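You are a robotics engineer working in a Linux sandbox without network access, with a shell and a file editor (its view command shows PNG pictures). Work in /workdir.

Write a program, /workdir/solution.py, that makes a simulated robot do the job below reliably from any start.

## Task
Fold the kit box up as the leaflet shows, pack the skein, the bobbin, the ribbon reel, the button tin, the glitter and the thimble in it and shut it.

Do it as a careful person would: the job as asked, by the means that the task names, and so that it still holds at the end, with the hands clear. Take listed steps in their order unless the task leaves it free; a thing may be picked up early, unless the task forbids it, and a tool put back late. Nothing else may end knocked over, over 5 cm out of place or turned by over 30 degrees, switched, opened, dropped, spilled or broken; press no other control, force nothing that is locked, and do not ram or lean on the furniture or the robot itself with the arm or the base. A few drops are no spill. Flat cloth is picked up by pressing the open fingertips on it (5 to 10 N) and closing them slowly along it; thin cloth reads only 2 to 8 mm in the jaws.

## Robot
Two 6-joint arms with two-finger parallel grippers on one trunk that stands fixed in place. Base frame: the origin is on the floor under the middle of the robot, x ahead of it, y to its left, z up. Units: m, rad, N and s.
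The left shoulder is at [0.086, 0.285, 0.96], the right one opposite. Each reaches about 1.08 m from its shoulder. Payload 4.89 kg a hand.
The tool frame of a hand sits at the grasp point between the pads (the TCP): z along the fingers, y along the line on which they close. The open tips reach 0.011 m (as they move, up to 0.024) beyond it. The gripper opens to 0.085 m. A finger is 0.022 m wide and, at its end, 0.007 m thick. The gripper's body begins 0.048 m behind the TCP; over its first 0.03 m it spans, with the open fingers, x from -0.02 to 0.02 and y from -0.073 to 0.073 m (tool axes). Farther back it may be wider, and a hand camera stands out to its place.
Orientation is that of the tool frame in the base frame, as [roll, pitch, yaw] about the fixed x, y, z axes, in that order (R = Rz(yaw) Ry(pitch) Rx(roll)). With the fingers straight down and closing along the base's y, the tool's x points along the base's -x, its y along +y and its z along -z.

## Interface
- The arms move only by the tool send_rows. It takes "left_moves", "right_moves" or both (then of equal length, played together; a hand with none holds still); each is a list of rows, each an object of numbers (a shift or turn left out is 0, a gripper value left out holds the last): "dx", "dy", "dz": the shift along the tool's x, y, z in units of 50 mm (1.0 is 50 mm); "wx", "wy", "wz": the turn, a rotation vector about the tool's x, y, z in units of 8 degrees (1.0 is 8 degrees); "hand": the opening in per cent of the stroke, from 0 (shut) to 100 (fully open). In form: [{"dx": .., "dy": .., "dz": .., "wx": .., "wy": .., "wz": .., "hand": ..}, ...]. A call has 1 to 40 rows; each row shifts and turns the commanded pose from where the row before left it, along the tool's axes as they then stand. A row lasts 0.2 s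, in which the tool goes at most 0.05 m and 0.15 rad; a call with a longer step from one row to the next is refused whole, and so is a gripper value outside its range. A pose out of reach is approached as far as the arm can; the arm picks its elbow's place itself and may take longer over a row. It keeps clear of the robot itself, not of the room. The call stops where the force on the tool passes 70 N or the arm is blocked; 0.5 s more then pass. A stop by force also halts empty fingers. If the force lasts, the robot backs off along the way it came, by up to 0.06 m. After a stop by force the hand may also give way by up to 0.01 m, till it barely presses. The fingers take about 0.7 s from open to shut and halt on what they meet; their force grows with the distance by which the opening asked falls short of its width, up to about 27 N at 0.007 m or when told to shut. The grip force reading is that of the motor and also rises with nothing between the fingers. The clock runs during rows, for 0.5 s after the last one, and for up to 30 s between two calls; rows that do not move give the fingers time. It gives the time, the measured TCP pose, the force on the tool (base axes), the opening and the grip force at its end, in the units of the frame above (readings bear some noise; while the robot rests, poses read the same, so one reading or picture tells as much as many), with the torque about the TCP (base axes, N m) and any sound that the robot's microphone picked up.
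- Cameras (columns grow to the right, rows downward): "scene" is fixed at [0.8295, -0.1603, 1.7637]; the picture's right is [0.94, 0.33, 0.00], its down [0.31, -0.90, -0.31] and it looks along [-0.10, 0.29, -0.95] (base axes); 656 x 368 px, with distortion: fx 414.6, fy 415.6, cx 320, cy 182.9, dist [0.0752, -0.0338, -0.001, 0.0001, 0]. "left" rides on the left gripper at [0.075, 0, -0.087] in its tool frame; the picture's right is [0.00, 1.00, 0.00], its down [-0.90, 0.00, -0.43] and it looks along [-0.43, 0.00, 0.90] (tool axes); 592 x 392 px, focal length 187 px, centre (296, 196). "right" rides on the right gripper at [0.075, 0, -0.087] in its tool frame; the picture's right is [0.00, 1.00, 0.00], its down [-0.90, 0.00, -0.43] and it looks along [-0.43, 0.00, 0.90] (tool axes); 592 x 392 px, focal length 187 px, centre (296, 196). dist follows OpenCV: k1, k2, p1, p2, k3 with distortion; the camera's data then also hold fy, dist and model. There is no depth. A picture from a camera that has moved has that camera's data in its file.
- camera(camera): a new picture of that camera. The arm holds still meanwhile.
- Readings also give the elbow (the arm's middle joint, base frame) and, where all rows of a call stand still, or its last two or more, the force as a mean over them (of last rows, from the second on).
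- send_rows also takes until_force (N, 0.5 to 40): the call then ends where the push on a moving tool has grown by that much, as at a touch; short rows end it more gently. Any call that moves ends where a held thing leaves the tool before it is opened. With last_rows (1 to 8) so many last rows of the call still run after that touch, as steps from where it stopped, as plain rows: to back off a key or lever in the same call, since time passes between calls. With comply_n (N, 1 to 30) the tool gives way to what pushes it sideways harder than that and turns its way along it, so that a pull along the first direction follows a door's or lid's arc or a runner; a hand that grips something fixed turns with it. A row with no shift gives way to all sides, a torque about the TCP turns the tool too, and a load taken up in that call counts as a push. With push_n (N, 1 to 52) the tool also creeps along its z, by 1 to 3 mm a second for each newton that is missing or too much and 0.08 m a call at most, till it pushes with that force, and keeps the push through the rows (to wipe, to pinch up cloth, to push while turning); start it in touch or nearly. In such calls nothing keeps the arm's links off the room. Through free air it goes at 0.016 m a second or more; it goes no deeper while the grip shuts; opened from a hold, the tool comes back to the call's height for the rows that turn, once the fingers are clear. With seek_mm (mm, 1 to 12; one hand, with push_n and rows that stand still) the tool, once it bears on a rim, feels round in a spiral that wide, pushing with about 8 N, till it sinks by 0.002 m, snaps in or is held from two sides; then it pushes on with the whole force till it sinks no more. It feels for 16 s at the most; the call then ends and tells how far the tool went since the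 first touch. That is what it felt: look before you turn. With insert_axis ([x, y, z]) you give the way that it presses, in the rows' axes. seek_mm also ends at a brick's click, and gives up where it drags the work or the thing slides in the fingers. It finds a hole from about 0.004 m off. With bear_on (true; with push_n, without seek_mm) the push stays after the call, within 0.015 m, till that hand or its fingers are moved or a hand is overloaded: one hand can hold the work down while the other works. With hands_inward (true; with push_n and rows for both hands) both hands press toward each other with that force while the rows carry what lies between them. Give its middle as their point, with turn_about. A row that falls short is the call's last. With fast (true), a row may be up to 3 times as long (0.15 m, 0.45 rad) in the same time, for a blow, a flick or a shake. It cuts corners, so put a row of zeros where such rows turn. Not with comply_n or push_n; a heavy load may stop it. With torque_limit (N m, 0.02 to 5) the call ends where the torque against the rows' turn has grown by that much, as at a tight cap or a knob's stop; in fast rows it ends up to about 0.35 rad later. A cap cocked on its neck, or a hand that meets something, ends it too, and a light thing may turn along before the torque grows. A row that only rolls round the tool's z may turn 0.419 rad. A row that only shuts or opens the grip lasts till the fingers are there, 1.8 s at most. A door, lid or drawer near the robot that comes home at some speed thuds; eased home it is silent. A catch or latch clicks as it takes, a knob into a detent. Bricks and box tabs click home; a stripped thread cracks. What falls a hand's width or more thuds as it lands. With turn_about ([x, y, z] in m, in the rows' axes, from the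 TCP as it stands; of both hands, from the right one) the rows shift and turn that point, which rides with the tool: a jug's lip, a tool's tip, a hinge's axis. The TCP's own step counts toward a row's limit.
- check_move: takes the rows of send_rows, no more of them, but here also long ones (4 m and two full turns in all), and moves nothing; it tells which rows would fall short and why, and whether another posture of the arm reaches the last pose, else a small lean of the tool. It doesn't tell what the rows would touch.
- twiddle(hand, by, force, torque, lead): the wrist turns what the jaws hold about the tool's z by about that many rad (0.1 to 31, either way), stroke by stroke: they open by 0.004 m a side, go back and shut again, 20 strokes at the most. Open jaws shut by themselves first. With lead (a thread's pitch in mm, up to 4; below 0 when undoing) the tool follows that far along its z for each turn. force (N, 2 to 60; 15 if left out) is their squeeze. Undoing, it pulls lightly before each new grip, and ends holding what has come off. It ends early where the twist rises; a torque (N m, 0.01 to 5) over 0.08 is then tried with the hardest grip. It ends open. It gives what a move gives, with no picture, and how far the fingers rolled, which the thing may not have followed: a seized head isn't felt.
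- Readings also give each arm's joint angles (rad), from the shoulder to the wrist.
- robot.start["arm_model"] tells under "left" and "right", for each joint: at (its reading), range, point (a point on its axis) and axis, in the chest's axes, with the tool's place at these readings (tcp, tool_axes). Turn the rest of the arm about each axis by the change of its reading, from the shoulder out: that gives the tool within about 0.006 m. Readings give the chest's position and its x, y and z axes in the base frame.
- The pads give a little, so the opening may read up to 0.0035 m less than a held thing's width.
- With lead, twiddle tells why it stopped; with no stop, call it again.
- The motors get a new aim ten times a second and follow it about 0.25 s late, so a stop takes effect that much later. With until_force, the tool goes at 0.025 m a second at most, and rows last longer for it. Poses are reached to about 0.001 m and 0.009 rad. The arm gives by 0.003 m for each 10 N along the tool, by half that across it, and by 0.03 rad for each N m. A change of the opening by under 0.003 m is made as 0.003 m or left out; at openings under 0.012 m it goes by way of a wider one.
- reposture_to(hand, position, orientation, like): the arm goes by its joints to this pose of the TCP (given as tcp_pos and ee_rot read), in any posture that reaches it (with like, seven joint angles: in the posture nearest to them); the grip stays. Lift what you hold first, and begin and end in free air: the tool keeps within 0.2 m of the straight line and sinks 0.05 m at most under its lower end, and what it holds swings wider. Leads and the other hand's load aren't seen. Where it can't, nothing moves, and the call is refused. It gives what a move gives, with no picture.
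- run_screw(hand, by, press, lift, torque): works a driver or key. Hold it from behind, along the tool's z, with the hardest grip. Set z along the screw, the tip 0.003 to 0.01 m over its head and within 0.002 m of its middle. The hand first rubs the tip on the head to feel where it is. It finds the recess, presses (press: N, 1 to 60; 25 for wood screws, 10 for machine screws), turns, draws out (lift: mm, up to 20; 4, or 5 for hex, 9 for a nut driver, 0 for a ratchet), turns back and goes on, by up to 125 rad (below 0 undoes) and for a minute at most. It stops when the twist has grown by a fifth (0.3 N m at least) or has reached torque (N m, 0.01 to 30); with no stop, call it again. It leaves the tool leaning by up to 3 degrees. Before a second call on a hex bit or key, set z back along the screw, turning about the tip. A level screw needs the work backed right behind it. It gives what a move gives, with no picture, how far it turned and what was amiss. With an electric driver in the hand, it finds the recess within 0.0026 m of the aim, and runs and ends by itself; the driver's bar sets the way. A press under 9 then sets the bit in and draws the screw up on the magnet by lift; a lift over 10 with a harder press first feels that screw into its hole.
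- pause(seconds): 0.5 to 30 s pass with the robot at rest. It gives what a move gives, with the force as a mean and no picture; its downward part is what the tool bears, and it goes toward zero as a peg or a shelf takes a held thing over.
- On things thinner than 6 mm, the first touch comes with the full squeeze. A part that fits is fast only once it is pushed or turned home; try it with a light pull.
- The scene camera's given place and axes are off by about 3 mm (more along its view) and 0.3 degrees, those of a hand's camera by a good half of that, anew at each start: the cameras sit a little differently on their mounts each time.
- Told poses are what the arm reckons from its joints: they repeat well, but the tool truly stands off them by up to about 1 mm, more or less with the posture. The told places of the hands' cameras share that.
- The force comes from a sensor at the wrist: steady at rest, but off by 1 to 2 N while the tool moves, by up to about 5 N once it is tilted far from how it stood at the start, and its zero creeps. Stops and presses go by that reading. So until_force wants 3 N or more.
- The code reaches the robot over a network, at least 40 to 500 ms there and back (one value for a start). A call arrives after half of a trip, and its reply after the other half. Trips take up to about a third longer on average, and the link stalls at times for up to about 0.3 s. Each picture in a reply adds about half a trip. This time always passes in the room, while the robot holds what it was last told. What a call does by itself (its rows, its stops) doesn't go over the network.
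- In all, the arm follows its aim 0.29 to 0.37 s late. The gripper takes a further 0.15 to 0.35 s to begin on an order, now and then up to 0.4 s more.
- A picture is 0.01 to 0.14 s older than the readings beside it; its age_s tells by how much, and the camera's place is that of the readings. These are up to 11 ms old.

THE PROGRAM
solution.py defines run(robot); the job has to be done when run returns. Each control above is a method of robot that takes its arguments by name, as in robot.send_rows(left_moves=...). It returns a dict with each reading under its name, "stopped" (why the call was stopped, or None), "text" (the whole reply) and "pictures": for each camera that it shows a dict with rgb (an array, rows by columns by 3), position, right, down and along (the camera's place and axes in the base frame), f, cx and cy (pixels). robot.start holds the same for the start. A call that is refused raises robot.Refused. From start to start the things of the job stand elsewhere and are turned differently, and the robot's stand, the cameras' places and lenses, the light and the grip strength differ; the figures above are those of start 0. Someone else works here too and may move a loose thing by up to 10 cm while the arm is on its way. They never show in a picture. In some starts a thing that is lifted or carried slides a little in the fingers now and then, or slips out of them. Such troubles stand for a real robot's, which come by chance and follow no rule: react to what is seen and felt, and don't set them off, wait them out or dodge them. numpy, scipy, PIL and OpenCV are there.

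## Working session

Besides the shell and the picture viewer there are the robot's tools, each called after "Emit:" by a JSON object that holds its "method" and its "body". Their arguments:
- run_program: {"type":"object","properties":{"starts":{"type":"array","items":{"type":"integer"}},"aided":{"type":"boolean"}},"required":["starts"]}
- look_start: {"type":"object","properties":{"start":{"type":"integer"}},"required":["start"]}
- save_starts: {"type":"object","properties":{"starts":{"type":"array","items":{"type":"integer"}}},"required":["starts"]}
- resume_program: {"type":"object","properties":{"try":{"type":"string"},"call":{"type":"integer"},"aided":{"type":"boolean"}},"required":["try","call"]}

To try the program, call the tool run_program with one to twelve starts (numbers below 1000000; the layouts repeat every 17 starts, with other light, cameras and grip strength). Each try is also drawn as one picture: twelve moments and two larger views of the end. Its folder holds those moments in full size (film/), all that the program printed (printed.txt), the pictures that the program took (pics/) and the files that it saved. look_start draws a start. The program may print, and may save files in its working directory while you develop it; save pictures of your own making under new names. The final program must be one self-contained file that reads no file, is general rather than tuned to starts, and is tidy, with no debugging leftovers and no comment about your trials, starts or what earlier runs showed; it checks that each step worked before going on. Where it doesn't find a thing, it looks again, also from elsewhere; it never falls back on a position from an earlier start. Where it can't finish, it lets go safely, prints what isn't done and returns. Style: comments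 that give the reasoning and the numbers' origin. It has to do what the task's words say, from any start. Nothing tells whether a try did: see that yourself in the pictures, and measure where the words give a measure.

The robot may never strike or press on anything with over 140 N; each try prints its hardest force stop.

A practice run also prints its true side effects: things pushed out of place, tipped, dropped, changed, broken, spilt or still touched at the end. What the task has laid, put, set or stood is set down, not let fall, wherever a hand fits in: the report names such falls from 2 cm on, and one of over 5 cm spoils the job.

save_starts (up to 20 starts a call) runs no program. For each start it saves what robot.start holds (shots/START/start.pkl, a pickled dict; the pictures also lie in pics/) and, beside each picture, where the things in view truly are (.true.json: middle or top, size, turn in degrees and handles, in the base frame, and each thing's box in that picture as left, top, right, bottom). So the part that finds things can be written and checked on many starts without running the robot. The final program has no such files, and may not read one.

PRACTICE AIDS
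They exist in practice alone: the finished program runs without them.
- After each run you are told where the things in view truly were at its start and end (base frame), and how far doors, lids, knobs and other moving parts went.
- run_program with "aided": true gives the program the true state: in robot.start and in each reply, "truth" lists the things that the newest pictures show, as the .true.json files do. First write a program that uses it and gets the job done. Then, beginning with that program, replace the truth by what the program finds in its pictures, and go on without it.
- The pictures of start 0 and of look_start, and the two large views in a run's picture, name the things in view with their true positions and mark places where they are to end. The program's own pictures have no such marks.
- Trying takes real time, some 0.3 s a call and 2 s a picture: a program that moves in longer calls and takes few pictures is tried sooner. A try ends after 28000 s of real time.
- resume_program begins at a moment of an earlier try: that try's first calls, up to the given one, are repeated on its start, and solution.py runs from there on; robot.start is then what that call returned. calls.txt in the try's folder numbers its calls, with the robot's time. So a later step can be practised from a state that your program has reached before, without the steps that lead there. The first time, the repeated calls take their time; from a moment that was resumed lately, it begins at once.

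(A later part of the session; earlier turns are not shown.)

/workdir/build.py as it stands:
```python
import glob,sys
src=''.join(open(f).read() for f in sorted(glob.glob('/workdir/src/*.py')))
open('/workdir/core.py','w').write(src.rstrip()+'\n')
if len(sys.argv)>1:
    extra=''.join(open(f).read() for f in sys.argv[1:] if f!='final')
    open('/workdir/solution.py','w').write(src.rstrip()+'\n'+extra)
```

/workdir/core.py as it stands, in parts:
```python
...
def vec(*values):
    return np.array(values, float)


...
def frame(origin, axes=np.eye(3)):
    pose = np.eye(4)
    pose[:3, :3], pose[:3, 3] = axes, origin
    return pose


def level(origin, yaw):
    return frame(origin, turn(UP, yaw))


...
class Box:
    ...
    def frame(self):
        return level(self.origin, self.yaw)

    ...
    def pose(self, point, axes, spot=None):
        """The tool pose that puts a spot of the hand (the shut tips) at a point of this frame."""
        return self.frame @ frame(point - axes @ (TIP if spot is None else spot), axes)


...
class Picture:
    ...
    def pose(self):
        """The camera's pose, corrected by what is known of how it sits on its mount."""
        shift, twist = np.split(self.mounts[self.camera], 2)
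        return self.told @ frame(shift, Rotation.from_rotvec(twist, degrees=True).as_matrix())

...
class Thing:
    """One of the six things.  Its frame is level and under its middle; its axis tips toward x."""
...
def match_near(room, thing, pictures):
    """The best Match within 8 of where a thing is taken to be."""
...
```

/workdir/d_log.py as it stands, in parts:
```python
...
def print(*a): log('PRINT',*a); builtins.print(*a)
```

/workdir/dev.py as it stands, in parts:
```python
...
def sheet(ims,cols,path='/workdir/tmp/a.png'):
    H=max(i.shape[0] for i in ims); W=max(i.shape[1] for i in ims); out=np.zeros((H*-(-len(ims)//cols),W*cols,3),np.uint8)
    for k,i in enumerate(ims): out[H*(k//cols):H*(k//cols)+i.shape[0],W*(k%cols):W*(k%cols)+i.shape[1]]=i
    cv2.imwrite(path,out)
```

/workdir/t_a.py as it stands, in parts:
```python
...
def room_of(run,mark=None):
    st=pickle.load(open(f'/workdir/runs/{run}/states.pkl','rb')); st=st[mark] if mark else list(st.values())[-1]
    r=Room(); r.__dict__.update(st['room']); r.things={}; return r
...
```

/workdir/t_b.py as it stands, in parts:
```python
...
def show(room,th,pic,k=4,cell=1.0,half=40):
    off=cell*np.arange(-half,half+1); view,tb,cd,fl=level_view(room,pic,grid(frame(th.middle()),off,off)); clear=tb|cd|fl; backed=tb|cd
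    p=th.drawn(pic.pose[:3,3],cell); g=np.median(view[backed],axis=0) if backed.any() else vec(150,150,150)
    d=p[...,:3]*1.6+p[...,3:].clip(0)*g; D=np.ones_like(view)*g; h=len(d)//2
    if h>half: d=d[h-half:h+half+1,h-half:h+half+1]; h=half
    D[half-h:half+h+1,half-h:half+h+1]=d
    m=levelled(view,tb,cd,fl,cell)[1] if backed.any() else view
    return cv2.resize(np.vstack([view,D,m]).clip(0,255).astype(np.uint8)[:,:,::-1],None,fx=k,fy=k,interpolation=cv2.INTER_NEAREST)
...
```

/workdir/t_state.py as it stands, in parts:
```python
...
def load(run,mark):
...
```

```bash
cd /workdir && grep -n "===== pack the bobbin" runs/093_start103/log.txt; sed -n '/===== pack the bobbin/,$p' runs/093_start103/log.txt | grep -v "off [lr]\| t[0-9]* [LR]" | cut -c1-110 | sed 's/tilt0.*//' | head -90; echo; sed -n '/===== pack the bobbin/,$p' runs/093_start97/log.txt | grep  "found\|TRUE\|begin" | cut -c1-130 | head -12
```

```text
503:===== pack the bobbin call 298
===== pack the bobbin call 298
    begin 0.6 fetch ['left', 'ribbon reel', '', ''] least 41 
300   pic left true@[-0.2  0.5] -0.3 
      near ribbon reel 0 0.00/1.0 1
    begin 0.1 look_from ['left', ''] least 85 
302   pic left true@[-0.2  0.5] -0.3 
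      near ribbon reel 0 0.00/1.0 1
      near ribbon reel 0 0.00/1.0 1
      near ribbon reel 0 0.69/1.0 1
      near ribbon reel 0 0.00/1.0 1
      near ribbon reel 90 0.18/1.0 1
      near ribbon reel 180 0.22/1.0 1
    begin 0.2 look_from ['left', ''] least 85 
304   pic left true@[-0.2  0.5] -0.3 
    begin 0.1 look_from ['left', ''] least 85 
306   pic left true@[-0.2  0.5] -0.3 
      near ribbon reel 0 0.32/2.0 2
      near ribbon reel 0 0.32/2.0 2
      near ribbon reel 90 0.11/2.0 2
      near ribbon reel 180 0.00/2.0 2
    begin 0.1 look_from ['left', ''] least 85 
308   pic left true@[-0.2  0.5] -0.3 
      near ribbon reel 0 0.00/3.0 3
      near ribbon reel 0 0.00/1.0 1
      near ribbon reel 0 0.44/3.0 3
      near ribbon reel 90 0.09/3.0 3
      near ribbon reel 180 0.06/3.0 3
    begin 0.2 look_from ['left', ''] least 85 
310   pic left true@[-0.2  0.5] -0.3 
    begin 0.1 look_from ['left', ''] least 85 
312   pic left true@[-0.2  0.5] -0.3 
      near ribbon reel 0 0.34/2.0 2
      near ribbon reel 0 0.34/2.0 2
      near ribbon reel 90 0.11/2.0 2
      near ribbon reel 180 0.00/2.0 2
    begin 0.1 look_from ['left', ''] least 85 
314   pic left true@[-0.2  0.5] -0.3 
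      near ribbon reel 0 0.00/3.0 3
      near ribbon reel 0 0.00/1.0 1
      near ribbon reel 0 0.47/3.0 3
      near ribbon reel 0 0.00/3.0 3
      near ribbon reel 90 0.09/2.4 3
      near ribbon reel 90 0.09/3.0 3
      near ribbon reel 180 0.12/3.0 3
    begin 0.3 look_from ['left', ''] least 85 
316   pic left true@[-0.2  0.5] -0.3 
    begin 0.1 look_from ['left', ''] least 85 
318   pic left true@[-0.2  0.5] -0.3 
      near ribbon reel 0 0.31/2.0 2
      near ribbon reel 0 0.31/2.0 2
      near ribbon reel 90 0.11/2.0 2
      near ribbon reel 180 0.00/2.0 2
    begin 2.2 look_from ['left', ''] least 85 
320 t697   
322   pic left true@[-0.2  0.5] -0.3 
      near ribbon reel 0 0.00/3.0 3
      near ribbon reel 0 0.00/1.0 1
      near ribbon reel 0 0.37/3.0 3
      near ribbon reel 0 0.05/3.0 3
      near ribbon reel 90 0.10/3.0 3
      near ribbon reel 180 0.02/3.0 3
      near ribbon reel 180 0.00/3.0 3
    begin 0.1 look_from ['left', ''] least 85 
324   pic left true@[-0.2  0.5] -0.3 
    begin 0.3 look_from ['left', ''] least 85 
326   pic left true@[-0.2  0.5] -0.3 
      near ribbon reel 0 0.25/2.0 2
      near ribbon reel 0 0.25/2.0 2
      near ribbon reel 90 0.10/2.0 2
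      near ribbon reel 180 0.00/2.0 2
    begin 0.2 look_from ['left', ''] least 85 
328   pic left true@[-0.2  0.5] -0.3 
      near ribbon reel 0 0.00/3.0 3
      near ribbon reel 0 0.00/1.0 1
      near ribbon reel 0 0.43/3.0 3
      near ribbon reel 0 0.43/3.0 3
      near ribbon reel 90 0.14/0.7 3
      near ribbon reel 90 0.13/0.7 3
      near ribbon reel 90 0.09/3.0 3
      near ribbon reel 180 0.15/3.0 3
      near ribbon reel 180 0.15/3.0 3
    begin 0.3 look_from ['left', ''] least 85 
330   pic left true@[-0.2  0.5] -0.3 
    begin 0.1 look_from ['left', ''] least 85 
332   pic left true@[-0.2  0.5] -0.3 
      near ribbon reel 0 0.36/2.0 2
      near ribbon reel 0 0.36/2.0 2
      near ribbon reel 90 0.11/2.0 2
      near ribbon reel 180 0.00/2.0 2
    begin 2.2 look_from ['left', ''] least 85 

    begin 2.1 fetch ['left', 'ribbon reel', '', ''] least 43 
    TRUE ribbon reel [1113.  170.  749.] inbox [525.6 -42.    8.8] yaw 71.0 tilt 0
    begin 3.1 look_from ['left', ''] least 85 
    begin 3.8 look_from ['left', ''] least 85 
    begin 3.9 look_from ['left', ''] least 85 
    found ribbon reel [1111.8  170.3] tip 0 yaw 0 inbox [524.4 -41.7]  err 1
    begin 3.8 look_from ['left', ''] least 85 
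    found ribbon reel [1111.8  170.3] tip 0 yaw 0 inbox [524.4 -41.7]  err 1
    begin 3.8 look_from ['left', ''] least 85 
    found ribbon reel [1111.8  170.3] tip 0 yaw 0 inbox [524.4 -41.7]  err 1
    begin 3.8 look_from ['left', ''] least 85 
    found ribbon reel [1111.8  170.3] tip 0 yaw 0 inbox [524.4 -41.7]  err 1
```

```bash
cd /workdir && export OMP_NUM_THREADS=1 OPENBLAS_NUM_THREADS=1 && python build.py >/dev/null; cat > t_p.py <<'EOF'
from t_b import *
import core
room=room_of('093_start103'); E=[e for e in recs.load('093_start103') if e['n']>=300][:12]
ims=[]
for e in E:
    room.box=e['box']; th=Thing('ribbon reel',level(vec(850,301,740),0),0)
    m=match_near(room,th,[e['pic']]); print(e['n'],'%.2f/%.1f'%m[1:],m.thing.frame[:2,3],e['pic'].pose[:3,3].round())
    ims.append(show(room,th,e['pic'],3,half=36)[:2*219])
sheet(ims,6)
EOF
python t_p.py
```

```text
300 0.69/1.0 [851. 300.] [788. 222. 928.]
302 0.69/1.0 [850. 300.] [ 788.  222. 1001.]
304 0.32/1.0 [851. 300.] [787. 335. 992.]
306 0.33/1.0 [850. 301.] [786. 263. 991.]
308 0.68/1.0 [850. 300.] [ 788.  222. 1002.]
310 0.32/1.0 [851. 300.] [788. 336. 992.]
312 0.37/1.0 [851. 300.] [786. 264. 992.]
314 0.74/1.0 [850. 300.] [ 809.  168. 1001.]
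316 0.31/1.0 [851. 300.] [788. 336. 992.]
318 0.33/1.0 [850. 300.] [786. 264. 992.]
322 0.50/1.0 [850. 299.] [898. 341. 982.]
324 0.11/1.0 [850. 300.] [852. 372. 992.]
```

View /workdir/tmp/a.png

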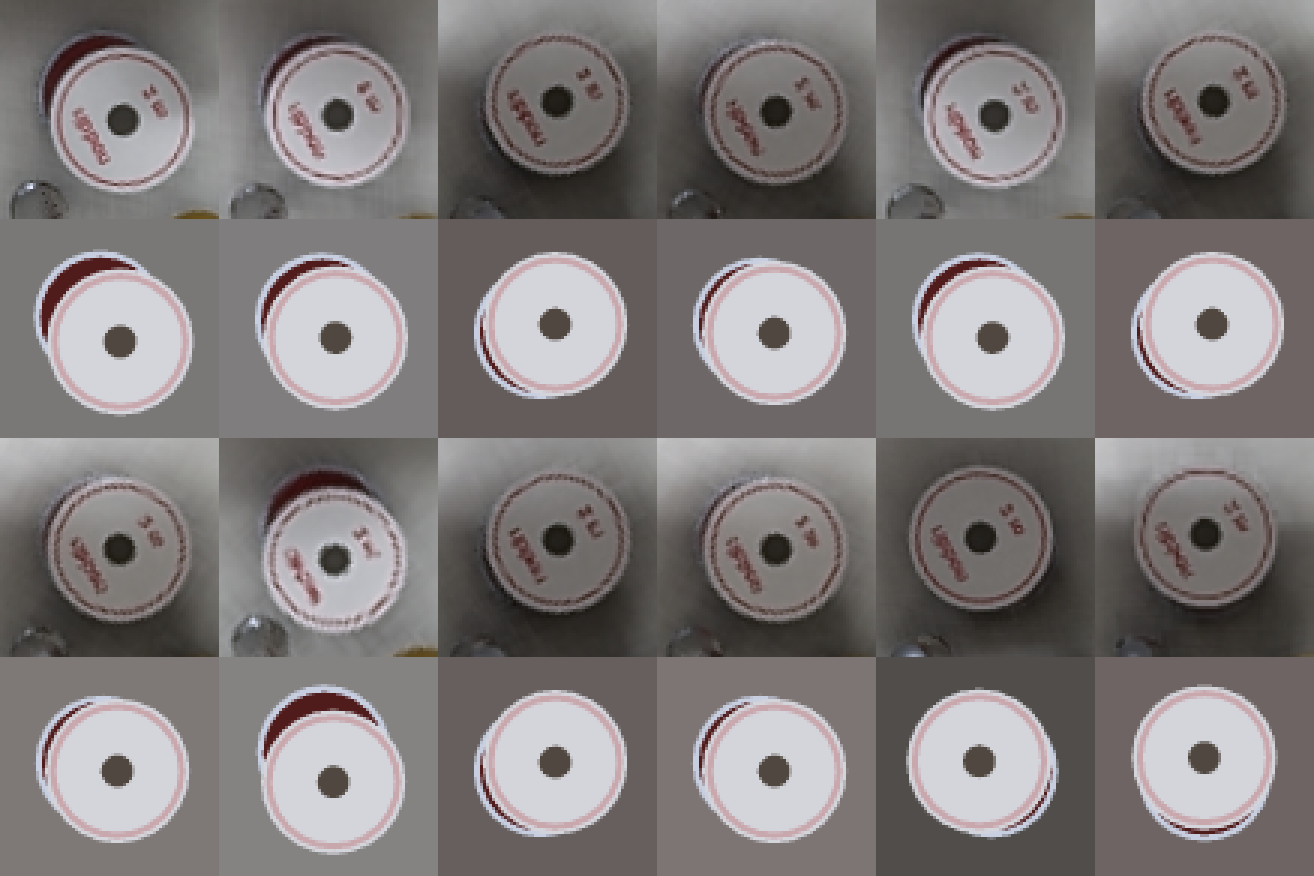

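```bash
cd /workdir && sed -n '/    def picture(/,$p' src/h_plan.py; cat src/c_arm.py | sed -n 1,116p
```

```text
    def picture(self, camera):
        pictures = self.pictures_in(self.hands.call('camera', camera=camera))
        return next(picture for picture in pictures if picture.camera == camera)

    def twin(self, sides=OTHER):
        """A copy to rehearse with, that has these hands only."""
        twin = copy.copy(self)
        twin.room = copy.copy(self.room)
        twin.room.box, twin.room.things = self.box.bent({}), dict(self.room.things)
        twin.hands = Hands(twin.room, {side: self.hands.pose[side] for side in sides},
                           {side: self.hands.opening[side] for side in sides})
        return twin

    def rehearse(self, script, arguments, sides=OTHER):
        """Play a script on the model.  Returns the hands that played it, or None if it fails."""
        trial = self.twin(sides)
        try:
            script(trial, *arguments)
        except NoWay:
            return None
        return trial.hands

    def plan(self, script, variants, stands=None, shapes=None):
        """The cheapest Way to do a step, or None.

        `variants` are (cost, arguments) for the script.  With `stands`, the first argument is the
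        one hand that the script moves, and stands(side) lists places for the other; `shapes` are
        then the states of the box that it must keep clear of.
        """
        best, rated = Way(np.inf), {}
        for cost, arguments in sorted(variants, key=lambda variant: variant[0]):
            if cost >= best.cost:
                break
            trial = self.rehearse(script, arguments, arguments[:1] if stands else OTHER)
            if trial is None:
                continue
            cost += risk(trial.least, trial.spare)
            for side, (pose, _) in trial.first.items():
                cost += self.effort(side, Posture(side, pose))[0]
            if not stands:
                best = Way(cost, script, arguments, trial) if cost < best.cost else best
                continue
            other = OTHER[arguments[0]]
            if other not in rated:
                places = stands(other)
                costs, spheres = self.rate(other, [[stand.above, stand.pose] for stand in places],
                                           0, 'card', shapes)
                costs += [stand.cost for stand in places]
                rated[other] = [(costs[i], places[i], spheres[i]) for i in costs.argsort()]
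            swept = np.concatenate(trial.swept)
            for more, stand, spheres in rated[other]:
                if cost + more >= best.cost:
                    break
                # A few poses of the acting hand rule out most places quickly.
                if cost + more + risk(gap_between(swept[::10], spheres[1]).min()) < best.cost:
                    total = cost + more + risk(min(gap_between(swept, spheres[1]).min(),
                                                   gap_between(swept[0], spheres[0])))
                    if total < best.cost:
                        best = Way(total, script, arguments, trial, stand)
        return best if best.cost < np.inf else None

    def rate(self, side, poses, opening, touch, shapes=None):
        """For each row of poses, what it costs an arm to take them all, and its spheres there."""
        posture, rows = Posture(side, poses), np.shape(poses)[:2]
        spheres = posture.spheres(opening)
        gaps = np.minimum(self.room.gap(spheres, touch, shapes), own_gap(spheres))
        costs = risk(gaps.reshape(rows).min(1), posture.spare.reshape(rows).min(1))
        return costs + self.effort(side, posture)[::rows[1]], spheres.reshape(*rows, -1, 3)

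    def parking(self, side):
        """Places in the air for an idle hand: where it is, or high up on its own side."""
        here, outward = self.hands.pose[side], 1 if side == LEFT else -1
        if self.load and side == self.load.side:
            return [Stand(0, here)]
        stands = [Stand(0, here)] if self.room.gap(self.hands.spheres(side))[0] > 25 else []
        for x, y in itertools.product((300, 450, 600), (100, 250, 400, 550)):
            place = vec(x, outward * y, self.room.top + 340)
            posture = Posture(side, frame(place, tool(180)))
            pose = posture.rolled_to(Posture(side, here).joints[:, 5].clip(-2.5, 2.5))[0]
            stands.append(Stand(1, pose))
        return stands

    def effort(self, side, posture):
        """A small cost for the way from where an arm is to each pose of a posture."""
        here = self.hands.pose[side]
        roll = posture.joints[:, 5] - Posture(side, here).joints[:, 5]
        return np.abs(roll) / 8 + norm(posture.poses[:, :3, 3] - here[:3, 3]) / 1000

    def begin(self, way):
        """Bring both hands to where a planned step starts."""
        goals = dict(way.trial.first)
        if way.stand is not None:
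            other = OTHER[way.arguments[0]]
            goals[other] = way.stand.above, 0 if way.stand.force else self.hands.opening[other]
        self.hands.travel(goals)

    def view(self, target, distance, sides=OTHER, cameras=range(0, 360, 45), slant=0.1):
        """A picture of a point from above, by a hand whose camera stands toward one of these
        azimuths.  It comes in a list, which is empty if no hand gets there."""
        # Lines of sight that slant by 0.1 to 0.3 pass where the fingers leave the picture free.
        spot = CAMERA + distance * vec(-slant, 0, 1)

        def look_from(job, side, axes):
            job.hands.travel({side: (frame(target - axes @ spot, axes), STROKE)})

        variants, frames = [], self.box.panel_frames()
        for side, camera, lean in itertools.product(sides, cameras, (0, 15, 30, 45)):
            axes = tool(camera, azimuth(self.hands.home(side)[:3, 3] * (0, 1, 0) - target), lean)
            # Best from where the box does not hide the 20 round the point.
            eye = target + axes @ (CAMERA - spot)
            hidden = cast(frames, eye, target + 20 * RING - eye)[1] < 0.97
            if not self.load or side != self.load.side:
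                variants.append((lean / 8 + 3 * hidden.mean(), (side, axes)))
        way = self.plan(look_from, variants, self.parking)
        if way is None:
            return []
        try:
            self.begin(way)
        except Trouble:
            return []
        return [self.picture(way.arguments[0])]

    def views(self, target, distance):
        """Two such pictures from the left and the right, so that one at least is free of glare."""
        return [picture for camera in (90, -90) for picture
                in self.view(target, distance, cameras=camera + span(-60, 60, 30), slant=0.3)]


# ---------------------------------------------------------------------------------------------
# The arms: inverse kinematics, and a body of spheres to keep them off things
# ---------------------------------------------------------------------------------------------

# From the arm_model that the robot gives; the left arm is the right one's mirror image.
SHOULDER = vec(60, -420, 960)
UPPER_ARM, FOREARM, WRIST_LINK, WRIST_OFFSET, WRIST_TO_TCP = 425, 392, 100, 134, 242
JOINT_LOW = vec(-2.967, -1.658, 0.035, -1.152, -2.967, -3.054)
JOINT_HIGH = vec(2.967, 1.955, 2.862, 4.765, 2.967, 3.054)
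# Kept free at the joint stops (rad); most at the elbow, which gets slow and soft near straight.
JOINT_SPARE = vec(0.1, 0.1, 0.15, 0.1, 0.1, 0.1)

STROKE = 85                 # the jaws' full opening
TIP = vec(0, 0, 24)         # the shut tips' end, in the tool frame
PAD_X, PAD_Y = 11, 7.5      # half the shut tips' width and thickness


def reach(opening):
    """How far the tips stand beyond the TCP: they swing on links 57.5 long."""
    return 24 - 57.2 + np.sqrt(57.5 ** 2 - (opening / 2 - 5.5) ** 2)


class Posture:
    """The joint angles and link places of an arm, elbow up, for a row of tool poses."""

    def __init__(self, side, poses):
        self.poses = poses = np.reshape(poses, (-1, 4, 4))
        self.mirror = mirror = vec(1, -1 if side == LEFT else 1, 1)
        x, z = poses[:, :3, 0] * mirror, poses[:, :3, 2] * mirror
        centre = poses[:, :3, 3] * mirror - WRIST_TO_TCP * z - SHOULDER
        spread = np.maximum(norm(centre[:, :2]), WRIST_OFFSET)
        pan = np.arctan2(centre[:, 1], centre[:, 0]) - np.arcsin(WRIST_OFFSET / spread)
        ahead = np.column_stack([np.cos(pan), np.sin(pan), 0 * pan])
        self.across = np.column_stack([-ahead[:, 1], ahead[:, 0], 0 * pan])
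        link = np.cross(z, self.across)
        sine = np.maximum(norm(link), 1e-6)
        self.link = link = link / sine[:, None]
        self.wrist = centre - WRIST_LINK * link - WRIST_OFFSET * self.across
        far, high = dot(self.wrist, ahead), self.wrist[:, 2]
        cosine = (far ** 2 + high ** 2 - UPPER_ARM ** 2 - FOREARM ** 2) / (2 * UPPER_ARM * FOREARM)
        bend = np.arccos(np.clip(cosine, -1, 1))
        lift = np.arctan2(far, high) - np.arctan2(FOREARM * np.sin(bend),
                                                  UPPER_ARM + FOREARM * np.cos(bend))
        self.elbow = UPPER_ARM * (ahead * np.sin(lift)[:, None] + UP * np.cos(lift)[:, None])
        self.joints = np.column_stack([
            pan, lift, bend, lift + bend + np.arctan2(link[:, 2], dot(link, ahead)),
            np.arctan2(sine, dot(z, self.across)),
            np.arctan2(dot(np.cross(x, link), z), -dot(link, x))])
        room = np.minimum(self.joints - JOINT_LOW, JOINT_HIGH - self.joints)
        self.spare = (room / JOINT_SPARE).min(1)    # 1 or more where all joints have their spare

    def smooth(self):
        """False where the last joint would have to pass its stop from one pose to the next."""
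        return np.abs(np.diff(self.joints[:, 5])).max(initial=0) < math.pi

    def rolled_to(self, roll):
        """The same poses, turned about the fingers till the last joint reads `roll`."""
        by = (roll - self.joints[:, 5]) * self.mirror[1]
        poses = self.poses.copy()
        poses[:, :3, :3] = poses[:, :3, :3] @ Rotation.from_rotvec(by[:, None] * UP).as_matrix()
        return poses

    def spheres(self, opening):
        """Centres (pose, sphere, 3) of the spheres of the hand and then of the links."""
        hand = hand_spheres(np.broadcast_to(opening, len(self.poses)))
        hand = hand @ self.poses[:, :3, :3].transpose(0, 2, 1) + self.poses[:, None, :3, 3]
        parts = np.stack([self.elbow, self.wrist, self.across, self.link], axis=1)
        links = (LINK_SPHERES[:, :4] @ parts + SHOULDER) * self.mirror
        return np.concatenate([hand, links], axis=1)


def finger_spheres():
    """Spheres of both fingers, from the gripper's outline: x, y, z and radius when shut, and the
    share of the tips' motion that each one follows."""
    rows = [(5.5, 3, 18, 6.5, 1), (5.5, 3, 7, 6.5, 1), (5.5, 3.5, -6, 7.5, 1),   # pad
            (4, 12, -23, 12, 1),                                                 # its carrier
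            (6, 31, -38, 13, 0.75), (6, 48, -56, 14, 0.35), (0, 46, -74, 18, 0.2),  # outer link
            (10, 12, -40, 11, 0.5)]                                              # inner link
    return np.array([(x * i, y * j, z, r, share) for x, y, z, r, share in rows
                     for i in ((1, -1) if x else (1,)) for j in (1, -1)], float)


FINGER_SPHERES = finger_spheres()
# Palm, body and wrist along the tool's z, then the camera and its bracket.
BODY_SPHERES = np.array([(0, -20, -70, 24), (0, 20, -70, 24), (0, 0, -102, 42), (0, 0, -135, 42),
                         (0, 0, -170, 43), (0, 0, -205, 43), (0, 0, -255, 45),
                         (50, 0, -112, 24), (80, -8, -102, 24), (80, 8, -102, 24)], float)
# Shares of (elbow, wrist, across, wrist link) that lead from the shoulder to each centre, and
# its radius: shoulder, upper arm, elbow, forearm, and the two wrist housings.
LINK_SPHERES = np.array(
    [(0, 0, 0, 0, 75), (0, 0, 150, 0, 68)]
    + [(s, 0, 138, 0, 55) for s in (0.2, 0.4, 0.6, 0.8)]
    + [(1, 0, across, 0, 64) for across in (20, 85, 150)]
    + [(1 - s, s, 7, 0, 45) for s in np.linspace(0.15, 0.88, 7)]
    + [(0, 1, across, 0, 45) for across in (-10, 40, 85)]
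    + [(0, 1, 134, along, 45) for along in (-10, 45, 105)], float)
RADII = np.concatenate([FINGER_SPHERES[:, 3], BODY_SPHERES[:, 3], LINK_SPHERES[:, 4]])
PADS = 16                                           # the first so many spheres: pads and carriers
HAND = len(FINGER_SPHERES) + len(BODY_SPHERES)      # the first so many: the whole hand


def hand_spheres(openings):
    """Centres of the hand's spheres in the tool frame, for each opening."""
    fingers = np.tile(FINGER_SPHERES[:, :3], (len(openings), 1, 1))
    follows = FINGER_SPHERES[:, 4]
    fingers[..., 1] += np.sign(FINGER_SPHERES[:, 1]) * follows * openings[:, None] / 2
    fingers[..., 2] += follows * (reach(openings)[:, None] - TIP[2])
    return np.concatenate([fingers, np.tile(BODY_SPHERES[:, :3], (len(openings), 1, 1))], axis=1)


def sphere_gaps(a, a_radii, b, b_radii):
    """Gaps (pose, sphere of a, sphere of b) between two sets of spheres."""
    squares = dot(a, a)[..., None] + dot(b, b)[..., None, :] - 2 * a @ np.swapaxes(b, -1, -2)
    return np.sqrt(np.maximum(squares, 0)) - a_radii[:, None] - b_radii
```

```bash
cd /workdir; ls; wc -l src/*.py; cat src/h_plan.py
```

```text
build.py
core.py
d_drop.py
d_full.py
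d_log.py
d_run.py
d_state.py
d_survey.py
d_topple.py
d_x.py
d_y.py
dev.py
e.py
ed.py
emb.py
fake.py
kin.py
lay.py
lg.sh
lib0.py
mk.py
mont.py
p.sh
pics
recs.py
rooms.pkl
runs
seg.sh
shots
solution.py
solution_090.py
src
src_074
src_078
src_084
src_086
src_089
start0
t_a.py
t_b.py
t_bench.py
t_c.py
t_d.py
t_data.py
t_dbg.py
t_e.py
t_ear.py
t_edge.py
t_f.py
t_find.py
t_front.py
t_g.py
t_gone.py
t_h.py
t_i.py
t_items0.py
t_j.py
t_k.py
t_l.py
t_land.py
t_lay.py
t_leaf.py
t_lid.py
t_m.py
t_m2.py
t_m3.py
t_m4.py
t_m5.py
t_m6.py
t_n.py
t_o.py
t_p.py
t_pack.py
t_pack2.py
t_paint.py
t_place.py
t_plan.py
t_prof.py
t_pry.py
t_reach.py
t_reach2.py
t_reach3.py
t_reach4.py
t_reel.py
t_reloc.py
t_room.py
t_scan.py
t_share.py
t_sph.py
t_state.py
t_table.py
t_th.py
t_tin.py
t_tin0.py
t_w.py
t_x.py
tl.sh
tmp
tools.py
   145 src/a_head.py
   105 src/b_box.py
   116 src/c_arm.py
   412 src/d_hands.py
   368 src/e_see.py
    79 src/f_room.py
   255 src/g_things.py
   189 src/h_plan.py
   159 src/i_look.py
   292 src/j_fold.py
   181 src/k_steps.py
   265 src/l_pack.py
    84 src/l_shut.py
   221 src/m_job.py
  2871 total
# ---------------------------------------------------------------------------------------------
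# Choosing how to do a step
# ---------------------------------------------------------------------------------------------

CAMERA = vec(75, 0, -87)    # where a hand's camera sits, in the tool frame
# Standard errors of a camera's place and turn on its mount, from the robot's description.
MOUNT_DOUBT = vec(2, 2, 3, 0.25, 0.25, 0.25)


def risk(gap, spare=2):
    """Gaps under 25 and joints near their stops cost extra, on the scale of a step's variants."""
    return np.where((gap < 0) | (spare < 1), np.inf,
                    (np.clip(25 - gap, 0, 25) / 8) ** 2 + 2 * np.clip(2 - spare, 0, 1))


class Stand:
    """A place for the hand that does not act: in the air, or pressing down with a force."""

    def __init__(self, cost, pose, force=0, away=70 * UP):
        self.cost, self.pose, self.force = cost, pose, force
        self.above = shifted(pose, away) if force else pose

    def follow(self, change):
        """Go along with a small change in the place of the card that is pressed on."""
        if self.force:
            self.pose, self.above = change @ self.pose, change @ self.above


# A planned step: the script's arguments, the hands that rehearsed it, the idle hand's stand, and
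# the script that both hands go on with, if any.
Way = collections.namedtuple('Way', 'cost script arguments trial stand sequel', defaults=[None] * 5)


class Job:
    """The robot, what it knows of the room, and the means to plan a step."""

    def __init__(self, robot):
        self.room = Room()
        self.hands = RealHands(robot, self.room)
        self.mounts = {camera: np.zeros(6) for camera in (LEFT, RIGHT, 'scene')}
        self.load = None        # one of the six things, while a hand holds it
        self.failures = 0       # how often the fold in hand has not taken

    @property
    def box(self):
        return self.room.box

    def place_box(self, box):
        """Take the box to be elsewhere, and what is packed in it along with it."""
        change = box.frame @ invert(self.box.frame)
        for name, thing in self.room.things.items():
            if is_packed(self, thing):
                self.room.things[name] = thing.moved(change @ thing.frame)
        self.room.box = box

    def pictures_in(self, reply):
        arms = [Posture(side, self.hands.measured(side)).spheres(self.hands.width(side))
                for side in OTHER]
        return [Picture(shot, camera, arms, self.mounts)
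                for camera, shot in reply['pictures'].items()]

    def picture(self, camera):
        pictures = self.pictures_in(self.hands.call('camera', camera=camera))
        return next(picture for picture in pictures if picture.camera == camera)

    def twin(self, sides=OTHER):
        """A copy to rehearse with, that has these hands only."""
        twin = copy.copy(self)
        twin.room = copy.copy(self.room)
        twin.room.box, twin.room.things = self.box.bent({}), dict(self.room.things)
        twin.hands = Hands(twin.room, {side: self.hands.pose[side] for side in sides},
                           {side: self.hands.opening[side] for side in sides})
        return twin

    def rehearse(self, script, arguments, sides=OTHER):
        """Play a script on the model.  Returns the hands that played it, or None if it fails."""
        trial = self.twin(sides)
        try:
            script(trial, *arguments)
        except NoWay:
            return None
        return trial.hands

    def plan(self, script, variants, stands=None, shapes=None):
        """The cheapest Way to do a step, or None.

        `variants` are (cost, arguments) for the script.  With `stands`, the first argument is the
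        one hand that the script moves, and stands(side) lists places for the other; `shapes` are
        then the states of the box that it must keep clear of.
        """
        best, rated = Way(np.inf), {}
        for cost, arguments in sorted(variants, key=lambda variant: variant[0]):
            if cost >= best.cost:
                break
            trial = self.rehearse(script, arguments, arguments[:1] if stands else OTHER)
            if trial is None:
                continue
            cost += risk(trial.least, trial.spare)
            for side, (pose, _) in trial.first.items():
                cost += self.effort(side, Posture(side, pose))[0]
            if not stands:
                best = Way(cost, script, arguments, trial) if cost < best.cost else best
                continue
            other = OTHER[arguments[0]]
            if other not in rated:
                places = stands(other)
                costs, spheres = self.rate(other, [[stand.above, stand.pose] for stand in places],
                                           0, 'card', shapes)
                costs += [stand.cost for stand in places]
                rated[other] = [(costs[i], places[i], spheres[i]) for i in costs.argsort()]
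            swept = np.concatenate(trial.swept)
            for more, stand, spheres in rated[other]:
                if cost + more >= best.cost:
                    break
                # A few poses of the acting hand rule out most places quickly.
                if cost + more + risk(gap_between(swept[::10], spheres[1]).min()) < best.cost:
                    total = cost + more + risk(min(gap_between(swept, spheres[1]).min(),
                                                   gap_between(swept[0], spheres[0])))
                    if total < best.cost:
                        best = Way(total, script, arguments, trial, stand)
        return best if best.cost < np.inf else None

    def rate(self, side, poses, opening, touch, shapes=None):
        """For each row of poses, what it costs an arm to take them all, and its spheres there."""
        posture, rows = Posture(side, poses), np.shape(poses)[:2]
        spheres = posture.spheres(opening)
        gaps = np.minimum(self.room.gap(spheres, touch, shapes), own_gap(spheres))
        costs = risk(gaps.reshape(rows).min(1), posture.spare.reshape(rows).min(1))
        return costs + self.effort(side, posture)[::rows[1]], spheres.reshape(*rows, -1, 3)

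    def parking(self, side):
        """Places in the air for an idle hand: where it is, or high up on its own side."""
        here, outward = self.hands.pose[side], 1 if side == LEFT else -1
        if self.load and side == self.load.side:
            return [Stand(0, here)]
        stands = [Stand(0, here)] if self.room.gap(self.hands.spheres(side))[0] > 25 else []
        for x, y in itertools.product((300, 450, 600), (100, 250, 400, 550)):
            place = vec(x, outward * y, self.room.top + 340)
            posture = Posture(side, frame(place, tool(180)))
            pose = posture.rolled_to(Posture(side, here).joints[:, 5].clip(-2.5, 2.5))[0]
            stands.append(Stand(1, pose))
        return stands

    def effort(self, side, posture):
        """A small cost for the way from where an arm is to each pose of a posture."""
        here = self.hands.pose[side]
        roll = posture.joints[:, 5] - Posture(side, here).joints[:, 5]
        return np.abs(roll) / 8 + norm(posture.poses[:, :3, 3] - here[:3, 3]) / 1000

    def begin(self, way):
        """Bring both hands to where a planned step starts."""
        goals = dict(way.trial.first)
        if way.stand is not None:
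            other = OTHER[way.arguments[0]]
            goals[other] = way.stand.above, 0 if way.stand.force else self.hands.opening[other]
        self.hands.travel(goals)

    def view(self, target, distance, sides=OTHER, cameras=range(0, 360, 45), slant=0.1):
        """A picture of a point from above, by a hand whose camera stands toward one of these
        azimuths.  It comes in a list, which is empty if no hand gets there."""
        # Lines of sight that slant by 0.1 to 0.3 pass where the fingers leave the picture free.
        spot = CAMERA + distance * vec(-slant, 0, 1)

        def look_from(job, side, axes):
            job.hands.travel({side: (frame(target - axes @ spot, axes), STROKE)})

        variants, frames = [], self.box.panel_frames()
        for side, camera, lean in itertools.product(sides, cameras, (0, 15, 30, 45)):
            axes = tool(camera, azimuth(self.hands.home(side)[:3, 3] * (0, 1, 0) - target), lean)
            # Best from where the box does not hide the 20 round the point.
            eye = target + axes @ (CAMERA - spot)
            hidden = cast(frames, eye, target + 20 * RING - eye)[1] < 0.97
            if not self.load or side != self.load.side:
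                variants.append((lean / 8 + 3 * hidden.mean(), (side, axes)))
        way = self.plan(look_from, variants, self.parking)
        if way is None:
            return []
        try:
            self.begin(way)
        except Trouble:
            return []
        return [self.picture(way.arguments[0])]

    def views(self, target, distance):
        """Two such pictures from the left and the right, so that one at least is free of glare."""
        return [picture for camera in (90, -90) for picture
                in self.view(target, distance, cameras=camera + span(-60, 60, 30), slant=0.3)]
```

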